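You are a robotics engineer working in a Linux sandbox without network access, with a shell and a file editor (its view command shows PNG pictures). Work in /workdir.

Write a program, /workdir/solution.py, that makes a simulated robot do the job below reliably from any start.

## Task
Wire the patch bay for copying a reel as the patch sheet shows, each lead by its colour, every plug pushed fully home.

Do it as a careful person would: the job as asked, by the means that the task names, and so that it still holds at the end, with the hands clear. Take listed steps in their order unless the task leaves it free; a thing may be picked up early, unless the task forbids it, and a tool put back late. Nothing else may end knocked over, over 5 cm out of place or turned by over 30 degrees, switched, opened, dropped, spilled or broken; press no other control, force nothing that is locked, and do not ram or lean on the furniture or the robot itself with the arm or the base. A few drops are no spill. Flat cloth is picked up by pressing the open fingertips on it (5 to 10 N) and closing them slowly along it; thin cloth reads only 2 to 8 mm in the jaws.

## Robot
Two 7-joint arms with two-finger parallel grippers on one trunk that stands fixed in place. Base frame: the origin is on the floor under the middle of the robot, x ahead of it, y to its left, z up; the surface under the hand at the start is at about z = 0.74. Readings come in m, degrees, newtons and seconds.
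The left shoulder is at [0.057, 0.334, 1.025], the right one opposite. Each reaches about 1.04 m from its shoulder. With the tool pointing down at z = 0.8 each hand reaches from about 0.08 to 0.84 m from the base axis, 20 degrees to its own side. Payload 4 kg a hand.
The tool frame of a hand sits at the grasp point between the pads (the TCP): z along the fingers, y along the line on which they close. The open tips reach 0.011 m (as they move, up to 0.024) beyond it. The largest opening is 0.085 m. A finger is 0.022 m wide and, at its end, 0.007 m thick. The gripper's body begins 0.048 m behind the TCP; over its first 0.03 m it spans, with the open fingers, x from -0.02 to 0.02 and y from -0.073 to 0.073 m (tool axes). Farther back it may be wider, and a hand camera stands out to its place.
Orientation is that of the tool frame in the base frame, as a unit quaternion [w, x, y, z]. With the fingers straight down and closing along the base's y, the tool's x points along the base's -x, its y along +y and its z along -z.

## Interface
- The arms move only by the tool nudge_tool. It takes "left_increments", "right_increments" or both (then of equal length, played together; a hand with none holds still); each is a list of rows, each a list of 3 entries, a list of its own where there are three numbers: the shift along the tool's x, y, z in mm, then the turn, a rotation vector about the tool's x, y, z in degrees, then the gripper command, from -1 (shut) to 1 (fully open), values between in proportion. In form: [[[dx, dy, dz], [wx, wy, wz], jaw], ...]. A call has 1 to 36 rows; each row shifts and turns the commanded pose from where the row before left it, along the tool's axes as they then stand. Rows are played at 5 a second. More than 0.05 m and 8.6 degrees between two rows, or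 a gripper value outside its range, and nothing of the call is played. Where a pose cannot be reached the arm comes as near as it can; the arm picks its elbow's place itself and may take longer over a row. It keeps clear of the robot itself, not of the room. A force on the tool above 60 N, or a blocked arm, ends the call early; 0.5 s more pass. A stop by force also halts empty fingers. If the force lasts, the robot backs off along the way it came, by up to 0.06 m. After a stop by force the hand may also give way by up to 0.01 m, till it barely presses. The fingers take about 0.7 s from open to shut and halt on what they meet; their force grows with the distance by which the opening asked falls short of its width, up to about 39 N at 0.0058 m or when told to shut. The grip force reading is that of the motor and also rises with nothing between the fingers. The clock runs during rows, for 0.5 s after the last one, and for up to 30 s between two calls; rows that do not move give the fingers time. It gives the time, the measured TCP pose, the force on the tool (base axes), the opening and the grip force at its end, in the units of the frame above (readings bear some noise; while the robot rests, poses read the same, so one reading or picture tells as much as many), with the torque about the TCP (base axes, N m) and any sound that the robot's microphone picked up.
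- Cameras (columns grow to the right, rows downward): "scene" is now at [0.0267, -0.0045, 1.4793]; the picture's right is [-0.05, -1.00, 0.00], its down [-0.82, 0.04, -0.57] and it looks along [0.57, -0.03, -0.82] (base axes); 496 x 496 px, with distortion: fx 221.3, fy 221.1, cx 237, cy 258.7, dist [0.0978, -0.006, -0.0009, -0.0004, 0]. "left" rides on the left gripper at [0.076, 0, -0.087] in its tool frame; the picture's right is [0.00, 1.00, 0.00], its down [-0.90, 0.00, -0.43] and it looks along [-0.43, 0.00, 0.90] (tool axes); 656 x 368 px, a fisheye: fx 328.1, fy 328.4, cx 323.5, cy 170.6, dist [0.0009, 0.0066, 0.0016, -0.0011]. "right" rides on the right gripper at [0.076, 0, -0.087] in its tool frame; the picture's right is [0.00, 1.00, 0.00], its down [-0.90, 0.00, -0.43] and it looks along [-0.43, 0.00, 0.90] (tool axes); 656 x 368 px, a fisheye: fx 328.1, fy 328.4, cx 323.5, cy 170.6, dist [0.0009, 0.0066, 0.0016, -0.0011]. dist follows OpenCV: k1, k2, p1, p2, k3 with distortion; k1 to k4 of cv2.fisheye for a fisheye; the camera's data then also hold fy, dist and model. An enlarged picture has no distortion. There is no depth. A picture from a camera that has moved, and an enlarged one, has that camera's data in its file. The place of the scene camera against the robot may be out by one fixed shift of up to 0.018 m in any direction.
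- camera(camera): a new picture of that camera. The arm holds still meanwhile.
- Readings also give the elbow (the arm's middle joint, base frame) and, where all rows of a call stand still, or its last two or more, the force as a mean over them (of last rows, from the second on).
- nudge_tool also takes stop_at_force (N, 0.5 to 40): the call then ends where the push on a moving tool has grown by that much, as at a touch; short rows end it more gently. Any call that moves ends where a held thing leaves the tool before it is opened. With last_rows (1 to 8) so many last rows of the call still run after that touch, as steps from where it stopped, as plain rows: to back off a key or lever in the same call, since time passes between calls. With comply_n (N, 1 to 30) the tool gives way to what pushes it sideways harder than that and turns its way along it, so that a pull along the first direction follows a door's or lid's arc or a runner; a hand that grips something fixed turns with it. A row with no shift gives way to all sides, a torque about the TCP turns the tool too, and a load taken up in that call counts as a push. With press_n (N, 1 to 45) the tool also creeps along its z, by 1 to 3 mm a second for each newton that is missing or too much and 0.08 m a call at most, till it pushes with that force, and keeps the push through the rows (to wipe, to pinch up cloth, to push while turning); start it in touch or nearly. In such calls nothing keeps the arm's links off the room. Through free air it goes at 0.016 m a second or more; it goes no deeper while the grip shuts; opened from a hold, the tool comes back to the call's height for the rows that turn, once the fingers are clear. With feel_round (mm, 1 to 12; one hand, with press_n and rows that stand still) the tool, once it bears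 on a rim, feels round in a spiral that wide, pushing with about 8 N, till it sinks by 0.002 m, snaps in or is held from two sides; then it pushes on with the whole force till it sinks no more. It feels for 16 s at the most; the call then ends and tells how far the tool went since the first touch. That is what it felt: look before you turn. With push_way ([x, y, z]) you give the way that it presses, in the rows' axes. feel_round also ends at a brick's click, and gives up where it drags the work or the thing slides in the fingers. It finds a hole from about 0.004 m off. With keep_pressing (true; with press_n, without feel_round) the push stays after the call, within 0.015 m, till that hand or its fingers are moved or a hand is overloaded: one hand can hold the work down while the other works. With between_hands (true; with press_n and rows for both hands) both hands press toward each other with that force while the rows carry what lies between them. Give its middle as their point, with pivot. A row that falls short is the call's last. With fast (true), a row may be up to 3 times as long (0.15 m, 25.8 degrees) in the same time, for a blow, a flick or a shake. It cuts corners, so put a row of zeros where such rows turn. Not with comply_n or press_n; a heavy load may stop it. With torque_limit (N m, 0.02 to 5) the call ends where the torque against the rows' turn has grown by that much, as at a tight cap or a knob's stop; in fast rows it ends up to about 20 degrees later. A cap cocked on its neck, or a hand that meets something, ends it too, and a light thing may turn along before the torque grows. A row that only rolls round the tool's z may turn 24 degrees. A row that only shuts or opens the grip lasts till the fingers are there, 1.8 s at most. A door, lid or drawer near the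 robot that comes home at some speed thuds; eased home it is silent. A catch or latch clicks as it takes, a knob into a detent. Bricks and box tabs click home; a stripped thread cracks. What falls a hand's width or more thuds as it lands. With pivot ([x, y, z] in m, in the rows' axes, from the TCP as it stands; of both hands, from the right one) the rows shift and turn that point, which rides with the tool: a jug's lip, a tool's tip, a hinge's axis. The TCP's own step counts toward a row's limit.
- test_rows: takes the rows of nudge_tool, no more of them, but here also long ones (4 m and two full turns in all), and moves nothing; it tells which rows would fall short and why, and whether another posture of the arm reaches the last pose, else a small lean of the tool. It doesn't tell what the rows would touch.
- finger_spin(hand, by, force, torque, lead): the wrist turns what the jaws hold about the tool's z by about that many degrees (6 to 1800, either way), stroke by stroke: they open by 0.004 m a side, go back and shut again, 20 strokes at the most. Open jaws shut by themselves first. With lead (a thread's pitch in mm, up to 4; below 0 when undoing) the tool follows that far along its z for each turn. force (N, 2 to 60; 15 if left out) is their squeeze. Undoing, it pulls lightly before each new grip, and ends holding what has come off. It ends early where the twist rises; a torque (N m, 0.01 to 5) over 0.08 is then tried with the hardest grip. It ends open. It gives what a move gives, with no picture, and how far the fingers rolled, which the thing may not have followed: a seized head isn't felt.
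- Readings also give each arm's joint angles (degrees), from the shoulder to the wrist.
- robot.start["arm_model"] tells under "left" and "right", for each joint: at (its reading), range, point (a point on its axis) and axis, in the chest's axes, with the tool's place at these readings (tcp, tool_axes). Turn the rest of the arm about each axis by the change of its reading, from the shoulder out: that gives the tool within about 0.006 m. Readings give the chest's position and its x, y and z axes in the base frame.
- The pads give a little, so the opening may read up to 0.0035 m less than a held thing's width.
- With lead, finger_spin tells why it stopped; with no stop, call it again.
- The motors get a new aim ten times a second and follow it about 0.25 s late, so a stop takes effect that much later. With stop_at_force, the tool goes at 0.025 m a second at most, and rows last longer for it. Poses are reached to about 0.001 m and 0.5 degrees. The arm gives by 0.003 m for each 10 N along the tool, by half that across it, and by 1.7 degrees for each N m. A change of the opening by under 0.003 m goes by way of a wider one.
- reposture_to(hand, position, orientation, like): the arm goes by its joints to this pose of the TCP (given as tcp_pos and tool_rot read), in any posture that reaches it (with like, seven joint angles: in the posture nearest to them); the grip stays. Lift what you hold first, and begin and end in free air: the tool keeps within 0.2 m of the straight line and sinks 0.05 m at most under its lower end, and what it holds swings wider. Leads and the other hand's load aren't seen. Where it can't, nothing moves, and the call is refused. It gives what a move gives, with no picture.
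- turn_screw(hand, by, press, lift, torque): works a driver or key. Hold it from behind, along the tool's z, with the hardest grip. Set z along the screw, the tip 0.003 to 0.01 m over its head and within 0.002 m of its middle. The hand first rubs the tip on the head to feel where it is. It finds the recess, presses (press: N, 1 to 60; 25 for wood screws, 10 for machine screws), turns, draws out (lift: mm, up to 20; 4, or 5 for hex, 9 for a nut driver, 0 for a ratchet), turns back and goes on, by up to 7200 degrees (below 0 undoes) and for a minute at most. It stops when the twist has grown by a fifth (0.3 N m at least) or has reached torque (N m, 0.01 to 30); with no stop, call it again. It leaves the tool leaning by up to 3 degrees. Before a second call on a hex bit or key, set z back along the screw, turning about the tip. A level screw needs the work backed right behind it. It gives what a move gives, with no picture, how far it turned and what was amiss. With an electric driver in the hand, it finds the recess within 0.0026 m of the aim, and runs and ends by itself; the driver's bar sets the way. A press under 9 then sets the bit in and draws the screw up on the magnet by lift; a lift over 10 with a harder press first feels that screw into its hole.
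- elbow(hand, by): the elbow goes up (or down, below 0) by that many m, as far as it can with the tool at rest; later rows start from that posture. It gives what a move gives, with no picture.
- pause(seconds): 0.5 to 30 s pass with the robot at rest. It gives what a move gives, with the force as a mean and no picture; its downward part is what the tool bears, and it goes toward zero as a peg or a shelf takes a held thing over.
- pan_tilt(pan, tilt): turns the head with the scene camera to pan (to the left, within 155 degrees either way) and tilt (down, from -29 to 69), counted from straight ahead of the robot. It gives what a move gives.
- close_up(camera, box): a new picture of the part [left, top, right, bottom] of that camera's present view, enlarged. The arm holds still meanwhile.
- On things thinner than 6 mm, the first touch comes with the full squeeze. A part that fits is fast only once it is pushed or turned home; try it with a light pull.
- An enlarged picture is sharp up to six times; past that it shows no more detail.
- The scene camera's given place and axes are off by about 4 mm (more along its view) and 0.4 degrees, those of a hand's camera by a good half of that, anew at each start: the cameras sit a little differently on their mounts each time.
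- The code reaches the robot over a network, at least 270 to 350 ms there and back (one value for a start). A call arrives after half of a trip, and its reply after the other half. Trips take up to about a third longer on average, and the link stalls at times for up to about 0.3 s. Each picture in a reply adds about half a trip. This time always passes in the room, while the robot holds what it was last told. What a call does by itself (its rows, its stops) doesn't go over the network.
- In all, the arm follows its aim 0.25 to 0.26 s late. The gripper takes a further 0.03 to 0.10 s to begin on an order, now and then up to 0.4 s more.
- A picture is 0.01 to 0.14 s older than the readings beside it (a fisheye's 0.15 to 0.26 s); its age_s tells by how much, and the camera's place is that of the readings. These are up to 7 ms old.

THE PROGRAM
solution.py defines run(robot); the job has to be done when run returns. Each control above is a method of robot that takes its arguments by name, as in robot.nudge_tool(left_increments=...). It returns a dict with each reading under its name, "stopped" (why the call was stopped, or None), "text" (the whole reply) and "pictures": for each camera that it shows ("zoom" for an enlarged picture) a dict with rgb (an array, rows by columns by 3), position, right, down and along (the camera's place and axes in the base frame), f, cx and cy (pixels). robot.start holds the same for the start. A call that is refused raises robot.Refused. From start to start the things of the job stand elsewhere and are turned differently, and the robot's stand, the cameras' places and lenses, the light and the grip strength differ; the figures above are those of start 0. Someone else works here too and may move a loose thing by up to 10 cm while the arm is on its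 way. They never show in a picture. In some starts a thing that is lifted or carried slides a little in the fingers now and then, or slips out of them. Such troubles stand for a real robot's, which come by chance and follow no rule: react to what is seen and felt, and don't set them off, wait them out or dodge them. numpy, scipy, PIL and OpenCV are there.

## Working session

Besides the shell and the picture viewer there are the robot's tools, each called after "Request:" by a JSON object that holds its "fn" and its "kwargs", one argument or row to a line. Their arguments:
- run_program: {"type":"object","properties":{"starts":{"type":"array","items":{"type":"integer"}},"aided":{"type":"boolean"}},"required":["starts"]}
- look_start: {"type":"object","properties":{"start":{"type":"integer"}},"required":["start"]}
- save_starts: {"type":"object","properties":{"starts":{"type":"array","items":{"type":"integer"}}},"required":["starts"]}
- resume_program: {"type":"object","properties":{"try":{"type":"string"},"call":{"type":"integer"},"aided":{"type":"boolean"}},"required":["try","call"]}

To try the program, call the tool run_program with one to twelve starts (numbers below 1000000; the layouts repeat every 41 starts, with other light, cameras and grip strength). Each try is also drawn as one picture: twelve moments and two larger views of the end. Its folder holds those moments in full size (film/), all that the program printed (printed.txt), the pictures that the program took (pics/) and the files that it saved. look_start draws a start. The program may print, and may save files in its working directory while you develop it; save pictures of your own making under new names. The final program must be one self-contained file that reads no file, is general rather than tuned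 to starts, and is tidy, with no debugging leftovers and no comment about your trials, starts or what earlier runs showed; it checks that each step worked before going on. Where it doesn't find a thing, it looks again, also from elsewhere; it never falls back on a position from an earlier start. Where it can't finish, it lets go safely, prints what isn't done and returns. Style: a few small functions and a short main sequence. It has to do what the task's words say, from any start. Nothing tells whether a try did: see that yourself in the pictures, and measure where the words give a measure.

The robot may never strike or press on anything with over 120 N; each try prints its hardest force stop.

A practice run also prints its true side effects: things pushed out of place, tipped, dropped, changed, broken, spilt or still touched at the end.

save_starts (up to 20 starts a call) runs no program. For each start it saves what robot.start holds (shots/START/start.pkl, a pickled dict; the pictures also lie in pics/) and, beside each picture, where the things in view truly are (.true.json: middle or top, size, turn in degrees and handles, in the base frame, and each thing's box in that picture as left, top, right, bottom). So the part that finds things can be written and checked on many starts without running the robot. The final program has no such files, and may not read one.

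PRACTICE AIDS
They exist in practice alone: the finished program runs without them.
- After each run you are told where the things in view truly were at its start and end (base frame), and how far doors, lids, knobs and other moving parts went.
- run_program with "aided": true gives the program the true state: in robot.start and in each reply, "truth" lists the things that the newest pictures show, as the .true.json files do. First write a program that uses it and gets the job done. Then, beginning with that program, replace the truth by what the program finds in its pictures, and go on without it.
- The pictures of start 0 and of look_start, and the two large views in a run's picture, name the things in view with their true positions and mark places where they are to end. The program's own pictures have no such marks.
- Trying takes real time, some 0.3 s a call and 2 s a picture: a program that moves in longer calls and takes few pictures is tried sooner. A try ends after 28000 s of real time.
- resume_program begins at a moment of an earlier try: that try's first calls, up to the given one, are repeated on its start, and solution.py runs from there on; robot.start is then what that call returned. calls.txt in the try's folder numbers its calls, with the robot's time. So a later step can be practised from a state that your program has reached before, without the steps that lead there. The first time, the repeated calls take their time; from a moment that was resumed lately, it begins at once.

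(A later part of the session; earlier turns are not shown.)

```bash
cd /workdir && wc -l src/*.py && cat src/a_head.py && cat mk.sh && cat dev.py
```

```text
  136 src/a_head.py
  274 src/b_vision.py
  159 src/c_robot.py
   74 src/d_plan.py
  435 src/e_job.py
 1078 total
"""Wire the patch bay as the patch sheet shows.

Each plug is gripped where it lies with the hand at a slant, stood upright and pushed
into its socket until it snaps. Lengths are in metres and angles in degrees.
"""
from collections import namedtuple
from contextlib import suppress
from itertools import product

import cv2
import numpy as np
from scipy.ndimage import map_coordinates
from scipy.optimize import least_squares, minimize
from scipy.spatial.transform import Rotation

TABLE_Z = 0.74
UP = np.array([0.0, 0.0, 1.0])

# The bay: its height, the spacing of its sockets, and the radius of the ring round each.
BAY_HEIGHT, COLUMN_GAP, ROW_GAP, RING = 0.05, 0.047, 0.060, 0.009
SOCKETS = np.array([[(0.5 - row) * ROW_GAP, (2.5 - column) * COLUMN_GAP, 0.0]
                    for row in range(2) for column in range(6)])
BAY_OUTLINE = ((-0.075, 0.075), (-0.150, 0.168))

# A plug: the lengths of its pin, barrel and strain relief, and its radii.
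PIN, BARREL, RELIEF = 0.030, 0.034, 0.012
PIN_RADIUS, BARREL_RADIUS, CORD_RADIUS = 0.0031, 0.0075, 0.0023

# The sheet: its size and lean, and its diagram's width and lower and upper edge.
SHEET_WIDTH, SHEET_HEIGHT, SHEET_LEAN = 0.42, 0.297, 30.0
DIAGRAM = (0.395, 0.116, 0.262)

# Each lead's log(red/green) and log(blue/green) against the grey of the table.
HUES = {"red": (1.1, -0.1), "blue": (-0.37, 0.44), "yellow": (0.10, -0.75),
        "green": (-0.52, -0.41), "white": (0.0, 0.0)}

# The robot: its jaws' opening, a height above all on the table, and an arm's joints at rest.
FULL_OPENING, CLEAR_Z = 0.085, TABLE_Z + 0.36
REST_JOINTS = [-88, 23, -65, 85, 3, 93, 113]
SHOULDER, HAND_LENGTH, WRIST_SPAN = np.array([0.057, 0.334, 1.025]), 0.31, (0.27, 0.732)

# The grip for plugging in: the hand's tilt against the plug, and the plug's axis and tip in it.
SLANT = 30.0
PLUG_AXIS = np.array([np.sin(np.radians(SLANT)), 0.0, np.cos(np.radians(SLANT))])
TIP = np.array([0.0195, 0.0, 0.0619])

# How far behind the bay's middle the hands may go; the stands are beyond that.
REAR = 0.14

# The strip of table in front of the bay, and the hand's way over it (to the side of the
# socket, height) that lays a lead's free plug down on it.
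STRIP = -0.175
LAYING = [(0.08, 0.47), (0.08, 0.43), (0.0, 0.40), (-0.08, 0.33), (-0.12, 0.25)]

# Where, from the bay, a hand looks for lost plugs, and how many setbacks a lead may have.
SEARCH_PLACES = [(x, y) for y in (0.3, 0.18, 0.42, 0.06) for x in (-0.17, -0.05, 0.07)]
PATIENCE = 15

# Where a pin feels for its socket.
PECKS = [(a * 0.0018, 0.0, 0.0) for a in (0, 1, -1, 2, -2, 3, -3, 4, -4)]
PECKS += [(a * 0.0018, b * 0.0016, 0.0) for a in (0, 1, -1, 2, -2) for b in (1, -1)]

# The ways in which a pin sweeps cords off its socket, from straight out of the bay's row.
SWEEPS = [0, 35, -35, 0, 45, -45, 20, -20]

Grip = namedtuple("Grip", "plug pose opening tilt along")
Target = namedtuple("Target", "socket mouth")


class Plug(namedtuple("Plug", "centre axis score")):
    """The middle of a plug's barrel, the way its pin points, and how well it was seen."""

    @property
    def heading(self):
        return np.degrees(np.arctan2(self.axis[1], self.axis[0]))

    def dip(self, heading):
        return np.degrees(np.arctan2(-self.axis[2], self.axis @ direction(heading)))


class Pose(namedtuple("Pose", "position heading dip")):
    """A pose of a tool whose jaws are level."""

    def shifted(self, shift):
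        return self._replace(position=self.position + shift)

    def raised(self, height):
        return self.shifted(height * UP)

    def withdrawn(self, distance):
        return self.shifted(-distance * direction(self.heading, self.dip))


class Trouble(Exception):
    """A step did not work out."""


def turn_z(angle):
    c, s = np.cos(np.radians(angle)), np.sin(np.radians(angle))
    return np.array([[c, -s, 0.0], [s, c, 0.0], [0.0, 0.0, 1.0]])


def direction(heading, dip=0.0):
    """The unit vector at a heading about z, pointing below the horizontal by dip."""
    h, d = np.broadcast_arrays(np.radians(heading), np.radians(dip))
    return np.stack([np.cos(h) * np.cos(d), np.sin(h) * np.cos(d), -np.sin(d)], axis=-1)


def tool_axes(heading, dip):
    """The tool pointing along direction(heading, dip) with its jaws level; the camera
    is on top at dip 0 and on the side of the heading at dip 90."""
    x, z = direction(heading, dip - 90), direction(heading, dip)
    return np.column_stack([x, np.cross(z, x), z])


def wrap(angle):
    return (angle + 180) % 360 - 180


def unit(vector):
    return vector / np.maximum(np.linalg.norm(vector, axis=-1, keepdims=True), 1e-9)


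class Place:
    """Where an upright thing stands and how it is turned."""

    def __init__(self, x, y, z, turn):
        self.origin, self.turn, self.axes = np.array([x, y, z]), turn, turn_z(turn)

    def to_base(self, points):
        return self.origin + np.asarray(points) @ self.axes.T

    def to_own(self, points):
        return (np.asarray(points) - self.origin) @ self.axes


#!/bin/bash
# mk.sh [extra python lines]: development build
cd /workdir
(cat src/*.py; echo; echo '_TRACE="survey scan inspect search take put_down regrip check_hold plug_in insert sweep lay_anew advance check".split()'; cat dev.py; echo "$1") > solution.py
python -m py_compile solution.py


# ================================================================ development hooks
import pickle as _pk, time as _tm, traceback as _tb, functools as _ft
np.set_printoptions(suppress=True, precision=4, linewidth=200)
_log = open("log.txt", "w"); _S = {"t": 0, "n": 0, "truth": None, "calls": 0, "tag": ""}
def print(*a):
    _log.write(f"[{_S['calls']} {_S['t']:.0f}] " + " ".join(str(x) for x in a) + "\n"); _log.flush()
def _fmt(x):
    if isinstance(x, Plug): return f"P({x.centre} h{x.heading:.0f} d{x.dip(x.heading):.0f} s{x.score:.2f}{_err(x)})"
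    if isinstance(x, Grip): return f"G({_fmt(x.plug)} open {x.opening} tilt {x.tilt:.0f} along {x.along})"
    if isinstance(x, Target): return f"T({x.socket} h{x.mouth.heading:.0f})"
    if isinstance(x, Pose): return f"({x.position} h{x.heading:.0f} d{x.dip:.0f})"
    if isinstance(x, Hand): return x.side
    if isinstance(x, Place): return f"Place({x.origin} {x.turn:.2f})"
    if isinstance(x, (float, np.floating)): return f"{x:.4g}"
    if isinstance(x, (list, tuple)): return "[" + ", ".join(map(_fmt, x)) + "]"
    if isinstance(x, dict): return "{" + ", ".join(f"{k}: {_fmt(v)}" for k, v in x.items() if not (isinstance(v, list) and not v)) + "}"
    if isinstance(x, (Job, View)): return ""
    if isinstance(x, np.ndarray) and x.size > 12: return f"array{x.shape}"
    return str(x)
def _plugs():
    return np.array([t["centre"] for t in _S["truth"] or [] if t["name"] == "jack plug"]).reshape(-1, 3)
def _err(p):
    T = _plugs()
    if not len(T): return ""
    e = p.centre + 0.009 * p.axis - T
    e = e[np.linalg.norm(e, axis=1).argmin()]
    return f" e{np.round(e * 1000).astype(int).tolist()}"
class _Robot:
    def __init__(s, r): s._r = r; s.start = r.start; s.Refused = r.Refused
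    def __getattr__(s, n):
        f = getattr(s._r, n)
        def g(**k):
            _S["calls"] += 1
            try: r = f(**k)
            except s._r.Refused as e: print("REFUSED", n, e); raise
            _S["t"] = r.get("time_s", _S["t"])
            if r.get("pictures"): _S["truth"] = r.get("truth")
            if n == "test_rows" and "short" in r["text"]: print("  test:", r["text"][:150])
            e = {a: v for a, v in r.items() if not a.startswith(("left", "right", "chest", "head", "text", "time_s", "pictures", "truth", "stopped", "every row", "stops so far")) and "joints allow" not in a}
            if n not in ("close_up", "camera") and (e or (r.get("stopped") and (k.get("stop_at_force", 6) == 6 or "left the" in r["stopped"]))): print("  EXTRA", n, e, r.get("stopped"))
            if n == "nudge_tool":
                h = "left" if "left_increments" in k else "right"
                if np.linalg.norm(r[h + "_force"]) > 4 and k.get("stop_at_force", 6) == 6 and _S["tag"] not in ("insert", "sweep"): print("  FORCE", h, r[h + "_force"], r[h + "_tcp_pos"])
            return r
        return g
def _trace(owner, name):
    f = getattr(owner, name) if not isinstance(owner, dict) else owner[name]
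    @_ft.wraps(f)
    def g(*a, **k):
        t = _tm.process_time(); old = _S["tag"]; _S["tag"] = name
        print(">", name, _fmt([x for x in a if not isinstance(x, Job)]))
        try: r = f(*a, **k)
        except Trouble as e: print("!", name, e); raise
        finally: _S["tag"] = old
        if r is not None and name!="scan": print("<", name, _fmt(r), f"cpu {_tm.process_time() - t:.1f}")
        return r
    if isinstance(owner, dict): owner[name] = g
    else: setattr(owner, name, g)
for _n in list(vars(Job)):
    if _n in _TRACE: _trace(Job, _n)
_look = Camera.look
def _look2(s, point, radius):
    v = _look(s, point, radius); _S["n"] += 1
    name = f"{_S['n']:03d}_{_S['tag']}_{s.name[0]}"
    extra = {h.side: h.frame() for h in _S.get("hands", [])}
    _pk.dump(dict(v.picture, correction=s.correction, grey=s.grey, truth=_S["truth"], point=point, frames=extra), open(name + ".pkl", "wb"))
    print("  pic", name)
    return v
Camera.look = _look2
_hinit = Hand.__init__
def _hinit2(s, *a): _hinit(s, *a); _S.setdefault("hands", []).append(s)
Hand.__init__ = _hinit2
_grip = Hand.grip
def _grip2(s, o):
    _grip(s, o); w = s.read("gripper_width"); print("  grip", s.side, o, w, s.read("finger_force"), _fmt(s.pose()), s.read("force"), np.round(s.read("joint angles")).astype(int)); return w
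Hand.grip = _grip2
_cal = Job.calibrate
def _cal2(s, h, b): _cal(s, h, b); print("  cal", _fmt(h.bay), h.camera.correction, h.camera.grey)
Job.calibrate = _cal2
_next = Job.next_lead
def _next2(s):
    c = _next(s)
    return c if _S["t"] < _S.get("limit", 1e9) else None
Job.next_lead = _next2
_run = run
def run(robot):
    try: _run(_Robot(robot))
    except Exception: print(_tb.format_exc()); raise
_move = Hand.move
def _move2(s, *p, **k):
    try: _move(s, *p, **k)
    except Trouble:
        print("  SHORT", s.side, _fmt(s.pose()), "for", _fmt(p[-1]), np.round(s.read("joint angles")).astype(int))
        print("  TEXT", " ".join(l for l in s.reading["text"].splitlines() if not l.startswith(("left_", "right_", "chest", "head", "time_s")))[:500])
        raise
Hand.move = _move2
```

```bash
cd /workdir && cat src/b_vision.py
```

```text
# ---------------------------------------------------------------- pictures

class View:
    """An enlarged picture and the pose of its camera, corrected by a small shift and turn."""

    def __init__(self, picture, correction=np.zeros(6), grey=np.zeros(2)):
        self.picture, self.grey = picture, grey
        axes = np.column_stack([picture[k] for k in ("right", "down", "along")])
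        self.position = picture["position"] + axes @ correction[:3]
        self.axes = axes @ Rotation.from_rotvec(correction[3:]).as_matrix()
        self.f, self.middle = picture["f"], np.array([picture["cx"], picture["cy"]])

    def project(self, points):
        seen = (points - self.position) @ self.axes
        return self.middle + self.f * seen[..., :2] / np.maximum(seen[..., 2:], 1e-3)

    def at_height(self, pixel, z):
        ray = self.axes @ np.append((pixel - self.middle) / self.f, 1.0)
        return self.position + np.multiply.outer((z - self.position[2]) / ray[2], ray)

    def sample(self, image, points, outside=0.0):
        pixels = self.project(points)
        return map_coordinates(image, [pixels[..., 1], pixels[..., 0]], order=1, cval=outside)

    def tones(self, blur=0.8):
        """Log brightness and hue of each pixel."""
        rgb = cv2.GaussianBlur(self.picture["rgb"].astype(np.float32), (0, 0), blur)
        log = np.log(rgb + 4)
        return log.mean(axis=2), log[..., [0, 2]] - log[..., [1]] - self.grey

    def likeness(self, colour, scale):
        """How much each pixel looks like the lead of that colour, from 0 to 1; scale is
        the number of pixels to a metre where the lead is."""
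        brightness, hue = self.tones()
        if colour != "white":
            return hue_likeness(hue, colour).astype(np.float32)
        disc = cv2.getStructuringElement(cv2.MORPH_ELLIPSE, (int(0.026 * scale) | 1,) * 2)
        usual = cv2.medianBlur((40 * brightness).astype(np.uint8), min(int(0.08 * scale), 250) | 1) / 40
        rise = brightness - np.maximum(cv2.morphologyEx(brightness, cv2.MORPH_OPEN, disc), usual)
        plain = np.clip(2.5 - np.linalg.norm(hue, axis=2) / 0.16, 0, 1)
        return (np.clip(rise / 0.2 - 0.35, 0, 1) * plain).astype(np.float32)


def hue_likeness(hue, colour):
    x, y = np.array(HUES[colour]) / np.sum(np.square(HUES[colour]))
    along, across = hue @ [x, y], np.abs(hue @ [y, -x])
    return np.clip(2.2 * (np.minimum(along, 1.5) - 1.2 * across) - 0.5, 0, 1)


# ---------------------------------------------------------------- the bay

def find_bay(view, around, reach):
    """The place whose twelve socket rings fit the picture best, or None."""
    step = 0.001
    offsets = np.arange(-reach, reach, step)
    plane = around + np.stack(np.broadcast_arrays(offsets[:, None], offsets, 0), axis=-1)
    flat = view.sample(view.tones()[0], plane, outside=5.0).astype(np.float32)
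    radius = np.hypot(*np.mgrid[-16:17, -16:17]) * step
    ring, angle = (radius > 0.005) & (radius < 0.008), np.arctan2(*np.mgrid[-16:17, -16:17])
    contrasts = []
    for quarter in range(4):
        around_ring = ((radius > 0.0105) & (radius < 0.014)
                       & (np.cos(angle - quarter * np.pi / 2) > 0.7))
        contrasts.append(cv2.filter2D(flat, -1, ring / ring.sum() - around_ring / around_ring.sum()))
    ringlike = np.pad(np.clip(np.min(contrasts, axis=0), 0, 0.4), 140)
    n, best = len(offsets), (0.0, None)
    for turn in range(-40, 41):
        shifts = np.round(SOCKETS @ turn_z(turn).T / step).astype(int) + 140
        fit = sum(ringlike[i:i + n, j:j + n] for i, j, _ in shifts) / len(shifts)
        i, j = np.unravel_index(fit.argmax(), fit.shape)
        if fit[i, j] > best[0]:
            best = fit[i, j], Place(*plane[i, j], turn)
    return best[1] if best[0] > 0.2 else None


def ring_pixel(view, brightness, centre):
    """The pixel at the middle of the socket ring near that point, or None."""
    spokes = direction(np.arange(0, 360, 7.5))
    terms = np.column_stack([spokes[:, :2], np.ones(len(spokes))])
    for span in (0.004, 0.002, 0.001):
        radii = RING + np.linspace(-span, span, 41)
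        profiles = view.sample(brightness, centre + spokes[:, None] * radii[:, None], np.nan)
        if np.isnan(profiles).any():
            return None
        fall = -np.gradient(profiles, axis=1)
        weights = np.clip(fall - 0.5 * fall.max(axis=1, keepdims=True), 0, None) + 1e-9
        edge = weights @ radii / weights.sum(axis=1)
        good = np.ones(len(spokes), bool)
        for _ in range(4):
            circle = np.linalg.lstsq(terms[good], edge[good], rcond=None)[0]
            misfit = np.abs(terms @ circle - edge)
            good = misfit <= max(2.5 * np.median(misfit), 5e-5)
        centre = centre + [circle[0], circle[1], 0.0]
    if np.median(misfit) > 1.2e-4 or abs(circle[2] - RING) > 8e-4:
        return None
    return view.project(centre)


def ring_pixels(view, bay):
    """{socket number: pixel} for the rings that the picture shows."""
    brightness = np.exp(view.tones()[0])
    found = {k: ring_pixel(view, brightness, p) for k, p in enumerate(bay.to_base(SOCKETS))}
    return {k: pixel for k, pixel in found.items() if pixel is not None}


def fit_bay_and_camera(sightings, bay, spread):
    """The bay's place and the camera's correction that explain (picture, ring pixels) pairs.

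    spread tells how far each of the ten unknowns may be from its first guess."""
    guess = np.r_[bay.origin, bay.turn, np.zeros(6)]

    def misfit(x):
        sockets = Place(*x[:4]).to_base(SOCKETS)
        parts = [View(picture, x[4:]).project(sockets[list(rings)]) - list(rings.values())
                 for picture, rings in sightings if rings]
        return np.r_[np.concatenate(parts).ravel() / 0.3, (x - guess) / spread]

    x = least_squares(misfit, guess, loss="soft_l1", x_scale=spread).x
    return Place(*x[:4]), x[4:]


# ---------------------------------------------------------------- the sheet

def on_sheet(sheet, right, up):
    """Points of the sheet's face, measured from the middle of its lower edge."""
    lean = np.radians(SHEET_LEAN)
    right, up = np.broadcast_arrays(right, up)
    return sheet.to_base(np.stack([up * np.sin(lean), -right, up * np.cos(lean)], axis=-1))


def dark_quadrangles(view):
    """Corners (clockwise from the upper left) of large dark patches with a bright border."""
    brightness = view.tones()[0]
    paper = cv2.blur(cv2.dilate(brightness, np.ones((21, 21))), (15, 15))
    masks = [brightness < level for level in np.arange(5.3, 3.6, -0.12)]
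    for mask in masks + [brightness < paper - drop for drop in (0.3, 0.5)]:
        mask = cv2.morphologyEx(mask.astype(np.uint8), cv2.MORPH_OPEN, np.ones((3, 3)))
        for outline in cv2.findContours(mask, cv2.RETR_LIST, cv2.CHAIN_APPROX_SIMPLE)[0]:
            if cv2.contourArea(outline) > 0.03 * mask.size:
                hull = cv2.convexHull(outline)
                corners = cv2.approxPolyDP(hull, 0.02 * cv2.arcLength(hull, True), True)[:, 0]
                if len(corners) == 4:
                    yield np.roll(corners, -corners.sum(axis=1).argmin(), axis=0).astype(np.float32)


def dot_colours(view, corners):
    """The colour of each of the diagram's twelve dots; None for an empty one."""
    brightness, hue = view.tones()
    warp = cv2.getPerspectiveTransform(np.float32([[0, 0], [1, 0], [1, 1], [0, 1]]), corners)
    dots = np.float32([[0.154 * (column + 1), row] for row in (0.264, 0.736) for column in range(6)])
    pixels = np.round(cv2.perspectiveTransform(dots[None], warp)[0]).astype(int)
    panels = np.round(cv2.perspectiveTransform(dots[None] + np.float32([0.077, 0]), warp)[0])
    panel = np.median([brightness[int(v), int(u)] for u, v in panels[[0, 1, 2, 3, 4, 6, 7, 8, 9, 10]]])
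    colours = []
    for u, v in pixels:
        patch = np.s_[v - 1:v + 2, u - 1:u + 2]
        likeness = {c: hue_likeness(hue[patch], c).mean() for c in HUES if c != "white"}
        likeness["white"] = 0.3 * (brightness[patch].mean() > panel + 0.15)
        colour = max(likeness, key=likeness.get)
        colours.append(colour if likeness[colour] > 0.25 else None)
    return colours


def read_sheet(view):
    """The sheet's place and {colour: (out socket, in socket)}, or None."""
    width, low, high = DIAGRAM
    right, up = np.array([-1, 1, 1, -1]) * width / 2, np.array([high, high, low, low])
    for corners in dark_quadrangles(view):
        guess = np.r_[view.at_height(corners.mean(axis=0), TABLE_Z + 0.16)[:2] - [0.1, 0], TABLE_Z, 0]
        fit = least_squares(lambda x: np.r_[(view.project(on_sheet(Place(*x), right, up)) - corners).ravel(),
                                            (x[2] - TABLE_Z) / 0.001], guess)
        if np.abs(fit.fun).max() < 8:
            colours = dot_colours(view, corners)
            if all(colours[:6].count(c) == 1 and colours[6:].count(c) == 1 for c in HUES):
                return Place(*fit.x), {c: (colours.index(c), colours.index(c, 6)) for c in HUES}
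    return None


# ---------------------------------------------------------------- loose plugs

def plug_pattern(white):
    """Points round a plug as (along, across, end, weight), with weights above zero where
    its colour belongs. Points at an end move outward when the plug is seen aslant."""
    half, side = BARREL / 2, BARREL_RADIUS
    groups = [
        (0.45, [(a, b, 0) for a in np.linspace(-0.012, 0.012, 5) for b in (0.002 - side, 0, side - 0.002)]),
        (0.25, [(e * (half - 0.002), b, e) for e in (-1, 1) for b in (-0.005, 0.005)]),
        (0.30, [(-half - a, 0, 0) for a in (0.006, 0.010, 0.015, 0.020)]),
        (-0.60, [(a, e * (side + 0.002), 0) for a in np.linspace(-0.012, 0.012, 4) for e in (-1, 1)]),
        (-0.30, [(-half - a, b, -1) for a in (0.003, 0.008) for b in (-0.0062, 0.0062)]),
        (-0.30, [(half + a, b, 1) for a in (0.002, 0.007) for b in (-0.0052, 0.0052)]),
        (-0.15, [(half + PIN + a, 0, 0) for a in (0.004, 0.009)] if white
         else [(half + a, 0, 1) for a in (0.005, 0.012, 0.020)]),
    ]
    return np.array([(*point, weight / len(points)) for weight, points in groups for point in points]).T


class Search:
    """Looks for plugs of one colour in views of the place round a point."""

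    def __init__(self, views, colour, point):
        self.views, self.pattern = views, plug_pattern(colour == "white")
        self.scales = [view.f / np.linalg.norm(point - view.position) for view in views]
        self.likeness = [cv2.GaussianBlur(view.likeness(colour, scale), (0, 0), 0.0008 * scale)
                         for view, scale in zip(views, self.scales)]

    def scores(self, centres, axes):
        """How well plugs at those centres and along those axes fit the views, up to 1."""
        along, across, end, weight = self.pattern
        total = 0.0
        for view, likeness in zip(self.views, self.likeness):
            ray = unit(centres - view.position)
            side = np.cross(axes, ray)
            slant = np.abs(np.sum(axes * ray, axis=-1)) / np.maximum(np.linalg.norm(side, axis=-1), 0.4)
            bulge = end * np.sqrt(np.maximum(BARREL_RADIUS ** 2 - across ** 2, 0)) * slant[..., None]
            points = (centres[..., None, :] + (along + bulge)[..., None] * axes[..., None, :]
                      + across[:, None] * unit(side)[..., None, :])
            total = total + view.sample(likeness, points) @ weight
        return total / len(self.views)

    def thick_spots(self):
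        """Pixels of the first view in the middle of patches about as thick as a barrel."""
        radius = BARREL_RADIUS * self.scales[0]
        depth = cv2.distanceTransform((self.likeness[0] > 0.4).astype(np.uint8), cv2.DIST_L2, 5)
        depth = cv2.GaussianBlur(depth, (0, 0), 0.6 * radius)
        peaks = depth >= cv2.dilate(depth, np.ones((int(2 * radius) | 1,) * 2))
        return np.argwhere(peaks & (depth > 0.3 * radius) & (depth < 1.3 * radius))[:, ::-1].astype(float)

    def refine(self, plug, free=False):
        """The best fit near that plug; its height and dip change only if they are free."""
        side = direction(plug.heading + 90)
        changes = np.zeros((5, 6))
        changes[[0, 1, 3], [0, 1, 2]] = 0.002
        changes[[2, 4], 3:] = 0.1 * side, 0.15 * np.cross(plug.axis, side)
        changes = changes[:5 if free else 3]

        def changed(amounts):
            centre, axis = np.split(np.r_[plug.centre, plug.axis] + amounts @ changes, 2)
            return Plug(centre, unit(axis), float(self.scores(centre, unit(axis))))

        simplex = np.vstack([np.zeros(len(changes)), np.eye(len(changes))])
        return changed(minimize(lambda amounts: -changed(amounts).score, simplex[0], method="Nelder-Mead",
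                                options={"initial_simplex": simplex, "xatol": 0.02, "fatol": 1e-4}).x)

    def plugs(self, heights, dips, least):
        """The plugs in sight at about those heights and dips, best first."""
        axes, found = direction(*np.meshgrid(np.arange(-180, 180, 12.0), dips)).reshape(-1, 3), []
        for pixel in self.thick_spots():
            spots = self.views[0].at_height(pixel, np.array(heights))
            seen = [view.sample(likeness, spots) for view, likeness in zip(self.views, self.likeness)]
            spots = spots[np.min(seen, axis=0) > 0.3]
            centres = spots[:, None, None] + np.array([-0.006, 0, 0.006])[:, None, None] * axes
            scores = self.scores(centres, np.broadcast_to(axes, centres.shape))
            if scores.size and scores.max() > 0.3:
                i, j, k = np.unravel_index(scores.argmax(), scores.shape)
                found.append(self.refine(Plug(centres[i, j, k], axes[k], 0), free=len(heights) > 1))
        return distinct([plug for plug in found if plug.score > least])


def distinct(plugs):
    """The plugs, best first, without second sightings of the same one."""
    kept = []
    for plug in sorted(plugs, key=lambda plug: -plug.score):
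        if all(np.linalg.norm(plug.centre - other.centre) > 0.013 for other in kept):
            kept.append(plug)
    return kept


def pin_end(view, tip, axis, side):
    """How far beyond that tip the streaky image of a pin that lies along the axis ends."""
    along, across = np.arange(-0.03, 0.026, 0.001), np.arange(-0.007, 0.0071, 0.0005)
    patch = view.sample(view.tones()[0], tip + along[:, None, None] * axis + across[:, None] * side, 5.0)
    streaks = np.minimum(np.abs(np.diff(patch, 2, axis=1)).mean(axis=1), 0.05)
    return along[np.cumsum(streaks - 0.5 * np.percentile(streaks, 85)).argmax()] + 0.001
```

```bash
cd /workdir && cat src/c_robot.py src/d_plan.py
```

```text
# ---------------------------------------------------------------- the robot

class Camera:
    """One of the robot's cameras, with what has been learnt about its mount and colour cast."""

    def __init__(self, robot, name):
        self.robot, self.name = robot, name
        self.correction, self.grey = np.zeros(6), np.zeros(2)
        self.refresh()

    def refresh(self):
        self.lens = self.robot.camera(camera=self.name)["pictures"][self.name]
        self.position = self.lens["position"]
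        self.axes = np.column_stack([self.lens[k] for k in ("right", "down", "along")])

    def look(self, point, radius):
        """An enlarged view of what lies within that radius of the point."""
        lens, (height, width) = self.lens, self.lens["rgb"].shape[:2]
        seen = (point - self.position) @ self.axes + radius * direction([45, 135, 225, 315]) * 2 ** 0.5
        off = np.linalg.norm(seen[:, :2], axis=1)
        angle = np.arctan2(off, seen[:, 2])
        if lens.get("model") != "fisheye":
            angle = np.tan(np.minimum(angle, 1.1))
        pixels = [lens["cx"], lens["cy"]] + (lens["f"] * angle / off)[:, None] * seen[:, :2]
        low = np.clip(pixels.min(axis=0), 0, [width - 40, height - 40])
        high = np.clip(pixels.max(axis=0), low + 40, [width, height])
        reply = self.robot.close_up(camera=self.name, box=[int(v) for v in (*low, *high)])
        return View(reply["pictures"]["zoom"], self.correction, self.grey)


class Hand:
    """One arm with its gripper and camera."""

    def __init__(self, robot, side):
        self.robot, self.side, self.sign = robot, side, 1 if side == "left" else -1
        self.reading, self.sounds = robot.pause(seconds=0.5), ""
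        self.opening, self.parked = self.read("gripper_width"), False
        self.camera, self.bay = Camera(robot, side), None
        position, axes = self.frame()
        self.mount = (self.camera.position - position) @ axes, axes.T @ self.camera.axes

    def read(self, name):
        return self.reading[f"{self.side}_{name}"]

    def frame(self):
        w, x, y, z = self.read("tool_rot")
        return np.array(self.read("tcp_pos")), Rotation.from_quat([x, y, z, w]).as_matrix()

    def pose(self):
        position, axes = self.frame()
        heading = np.degrees(np.arctan2(axes[0, 1], -axes[1, 1]))
        dip = np.degrees(np.arctan2(-axes[2, 2], axes[:, 2] @ direction(heading)))
        return Pose(position, heading, dip)

    def holds(self):
        return self.opening == 0 and self.read("gripper_width") > 0.002

    def jaw(self):
        return float(np.clip(2 * self.opening / FULL_OPENING - 1, -1, 1))

    def between(self, poses, step, turn):
        """Poses at most that far apart on the way from the first of these through the others,
        with the headings kept within the turn that the wrist can cover."""
        stations = [np.r_[pose.position, wrap(pose.heading + 60 * self.sign) - 60 * self.sign, pose.dip] for pose in poses]
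        for start, change in zip(stations, np.diff(stations, axis=0)):
            count = int(max(np.linalg.norm(change[:3]) / step, np.linalg.norm(change[3:]) / turn)) + 1
            for station in start + np.arange(1, count + 1)[:, None] / count * change:
                yield Pose(station[:3], *station[3:])

    def rows(self, poses, step, turn=7.5):
        (position, axes), rows = self.frame(), []
        for pose in self.between([self.pose(), *poses], step, turn):
            new_axes = tool_axes(pose.heading, pose.dip)
            spin = Rotation.from_matrix(axes.T @ new_axes).as_rotvec(degrees=True)
            rows.append([(1000 * (pose.position - position) @ axes).tolist(), spin.tolist(), self.jaw()])
            position, axes = pose.position, new_axes
        return rows

    def spans(self, *poses):
        """Whether, all along the way, the wrist is neither too near to the shoulder nor too far from it."""
        shoulder = SHOULDER * [1, self.sign, 1]
        return all(WRIST_SPAN[0] < np.linalg.norm(pose.withdrawn(HAND_LENGTH).position - shoulder) < WRIST_SPAN[1]
                   for pose in (poses[0], *self.between(poses, 0.1, 20)))

    def reaches(self, *poses):
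        rows = {f"{self.side}_increments": self.rows(poses, 0.3, 70)}
        return self.spans(*poses) and "short" not in self.robot.test_rows(**rows)["text"]

    def play(self, rows, **stops):
        """Play the rows; tells whether they were stopped."""
        self.parked = False
        for first in range(0, len(rows), 36):
            self.reading = self.robot.nudge_tool(**{f"{self.side}_increments": rows[first:first + 36]}, **stops)
            self.sounds += self.reading.get("heard") or ""
            if self.reading["stopped"]:
                return True
        return False

    def move(self, *poses, step=0.04, **stops):
        """Go through free air by way of the poses."""
        stopped = self.play(self.rows(poses, step), **stops)
        if stopped or np.linalg.norm(self.frame()[0] - poses[-1].position) > 0.015:
            raise Trouble(f"the {self.side} hand did not get where it was sent")

    def carry(self, *poses):
        """Move slowly, and stop if a cord catches on something."""
        self.move(*poses, stop_at_force=6)

    def settle(self, pose):
        """Go to a pose near by and take out what error is left."""
        for _ in range(3):
            self.play(self.rows([pose], 0.02))
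            if np.linalg.norm((self.frame()[0] - pose.position) * [1, 1, 0.5]) < 0.0005:
                break

    def press(self, rise, force):
        """Go up or down slowly until the push has grown by that force."""
        self.play(self.rows([self.pose().raised(rise)], 0.002), stop_at_force=force)

    def nudge(self, shift):
        self.play(self.rows([self.pose().shifted(shift)], 0.005))

    def grip(self, opening):
        """Set the jaws; gives the opening that they reach."""
        self.opening = opening
        self.play([[[0, 0, 0], [0, 0, 0], self.jaw()]])
        return self.read("gripper_width")

    def look(self, point, radius):
        position, axes = self.frame()
        self.camera.position, self.camera.axes = position + axes @ self.mount[0], axes @ self.mount[1]
        return self.camera.look(point, radius)

    def viewpoint(self, point, heading, dip, distance):
        """The pose at which the camera faces the point from that distance."""
        offset, axes = self.mount
        return Pose(point - tool_axes(heading, dip) @ (offset + distance * axes[:, 2]), heading, dip)

    def park(self):
        """Go up and out to the side, where the head's camera sees past the arm."""
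        if self.parked:
            return
        position, axes = self.frame()
        lift = np.array([min(position[0], 0.45), position[1], max(position[2], CLEAR_Z)]) - position
        count = int(np.linalg.norm(lift) / 0.04) + 1
        self.opening = max(self.opening, 0.03)
        self.play([[(1000 * lift @ axes / count).tolist(), [0, 0, 0], self.jaw()]] * count)
        rest = Pose(np.array([0.35, 0.5 * self.sign, CLEAR_Z]), -90 * self.sign, 70)
        x, y, z, w = Rotation.from_matrix(tool_axes(rest.heading, rest.dip)).as_quat()
        for _ in range(2):
            try:
                self.reading = self.robot.reposture_to(hand=self.side, position=rest.position.tolist(),
                                                       orientation=[w, x, y, z], like=REST_JOINTS)
                break
            except self.robot.Refused:
                self.play(self.rows([rest], 0.04))
        self.parked = True


# ---------------------------------------------------------------- room for the hand

def plug_balls(plug):
    """A plug as balls (x, y, z, radius)."""
    parts = [(a, BARREL_RADIUS) for a in np.linspace(-0.013, 0.013, 7)]
    parts += [(BARREL / 2 + a, PIN_RADIUS) for a in np.linspace(0.004, PIN - 0.003, 6)]
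    parts += [(-BARREL / 2 - a, 0.004) for a in (0.004, 0.009)]
    along, radius = np.array(parts).T
    return np.column_stack([plug.centre + along[:, None] * plug.axis, radius])


def lattice(xs, ys, zs):
    return np.stack(np.meshgrid(xs, ys, zs), axis=-1).reshape(-1, 3)


def balls(points, radius):
    return np.column_stack([points.reshape(-1, 3), np.full(points.size // 3, radius)])


def clearance(pose, opening, obstacles):
    """The least distance between the hand and the balls."""
    pad = opening / 2
    boxes = np.array([[-0.011, pad, -0.013, 0.011, pad + 0.007, 0.024],      # pad
                      [-0.009, pad, -0.013, 0.009, pad + 0.013, 0.020],      # finger
                      [-0.015, pad, -0.035, 0.015, pad + 0.035, -0.012],     # knuckle
                      [-0.020, 0.0, -0.100, 0.020, 0.072, -0.032],           # links and body
                      [-0.055, 0.0, -0.122, 0.000, 0.020, -0.085],           # connector
                      [0.000, 0.0, -0.170, 0.100, 0.046, -0.084],            # cameras
                      [-0.048, 0.0, -0.360, 0.048, 0.048, -0.100]])          # wrist
    own = (obstacles[:, :3] - pose.position) @ tool_axes(pose.heading, pose.dip)
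    own[:, 1] = np.abs(own[:, 1])
    outside = np.maximum(boxes[:, None, :3] - own, own - boxes[:, None, 3:])
    return (np.linalg.norm(np.maximum(outside, 0), axis=2) - obstacles[:, 3]).min()


def grip_pose(plug, heading, tilt, along=0.0):
    """The pose at that heading that holds the plug near the pads' ends, tilted against its axis."""
    lean = plug.dip(heading)
    sin, cos = np.sin(np.radians(tilt)), np.cos(np.radians(tilt))
    back = 0.024 * cos + 0.011 * sin - 0.010
    above = 0.024 * sin + 0.011 * abs(cos) - BARREL_RADIUS
    offset = along * plug.axis - back * direction(heading, lean) + above * direction(heading, lean - 90)
    return Pose(plug.centre + offset, heading, tilt + lean)


def grips(plug, obstacles, tilts, alongs=(0.0,)):
    """Grips that have room, best first."""
    obstacles = np.vstack([obstacles, plug_balls(plug)])
    obstacles = obstacles[np.linalg.norm(obstacles[:, :3] - plug.centre, axis=1) < 0.42]
    found = []
    for rank, (along, tilt) in enumerate(product(alongs, tilts)):
        options = []
        for opening, aside in ((0.022, 0), (0.020, 0), (0.020, 0.001), (0.020, -0.001), (0.015, 0)):
            pose = grip_pose(plug, plug.heading, tilt, along).shifted(aside * direction(plug.heading + 90))
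            options.append((min(clearance(pose, opening, obstacles), 0.008), opening, pose))
        room, opening, pose = max(options, key=lambda option: option[:2])
        if room > 0.001:
            found.append((min(room, 0.003) - 0.0001 * rank, Grip(plug, pose, opening, tilt, along)))
    return [grip for _, grip in sorted(found, key=lambda pair: -pair[0])]


def over(pose):
    """A pose well above this one, and nearer to the robot if this one is far off."""
    return pose.shifted([min(0.68 - pose.position[0], 0.0), 0.0, 0.15])


def way_to_spot(start, spot, tilt, along=0.0):
    """The poses that bring a held plug out in front of the bay and draw its cord straight to the spot."""
    down = grip_pose(spot, spot.heading, tilt, along)
    up = start.raised(max(TABLE_Z + 0.09 - start.position[2], 0.03))
    out = up._replace(position=np.r_[down.position[0], up.position[1:]])
    return [up, out, down.shifted(-0.04 * spot.axis).raised(0.04), down.raised(0.012)]
```

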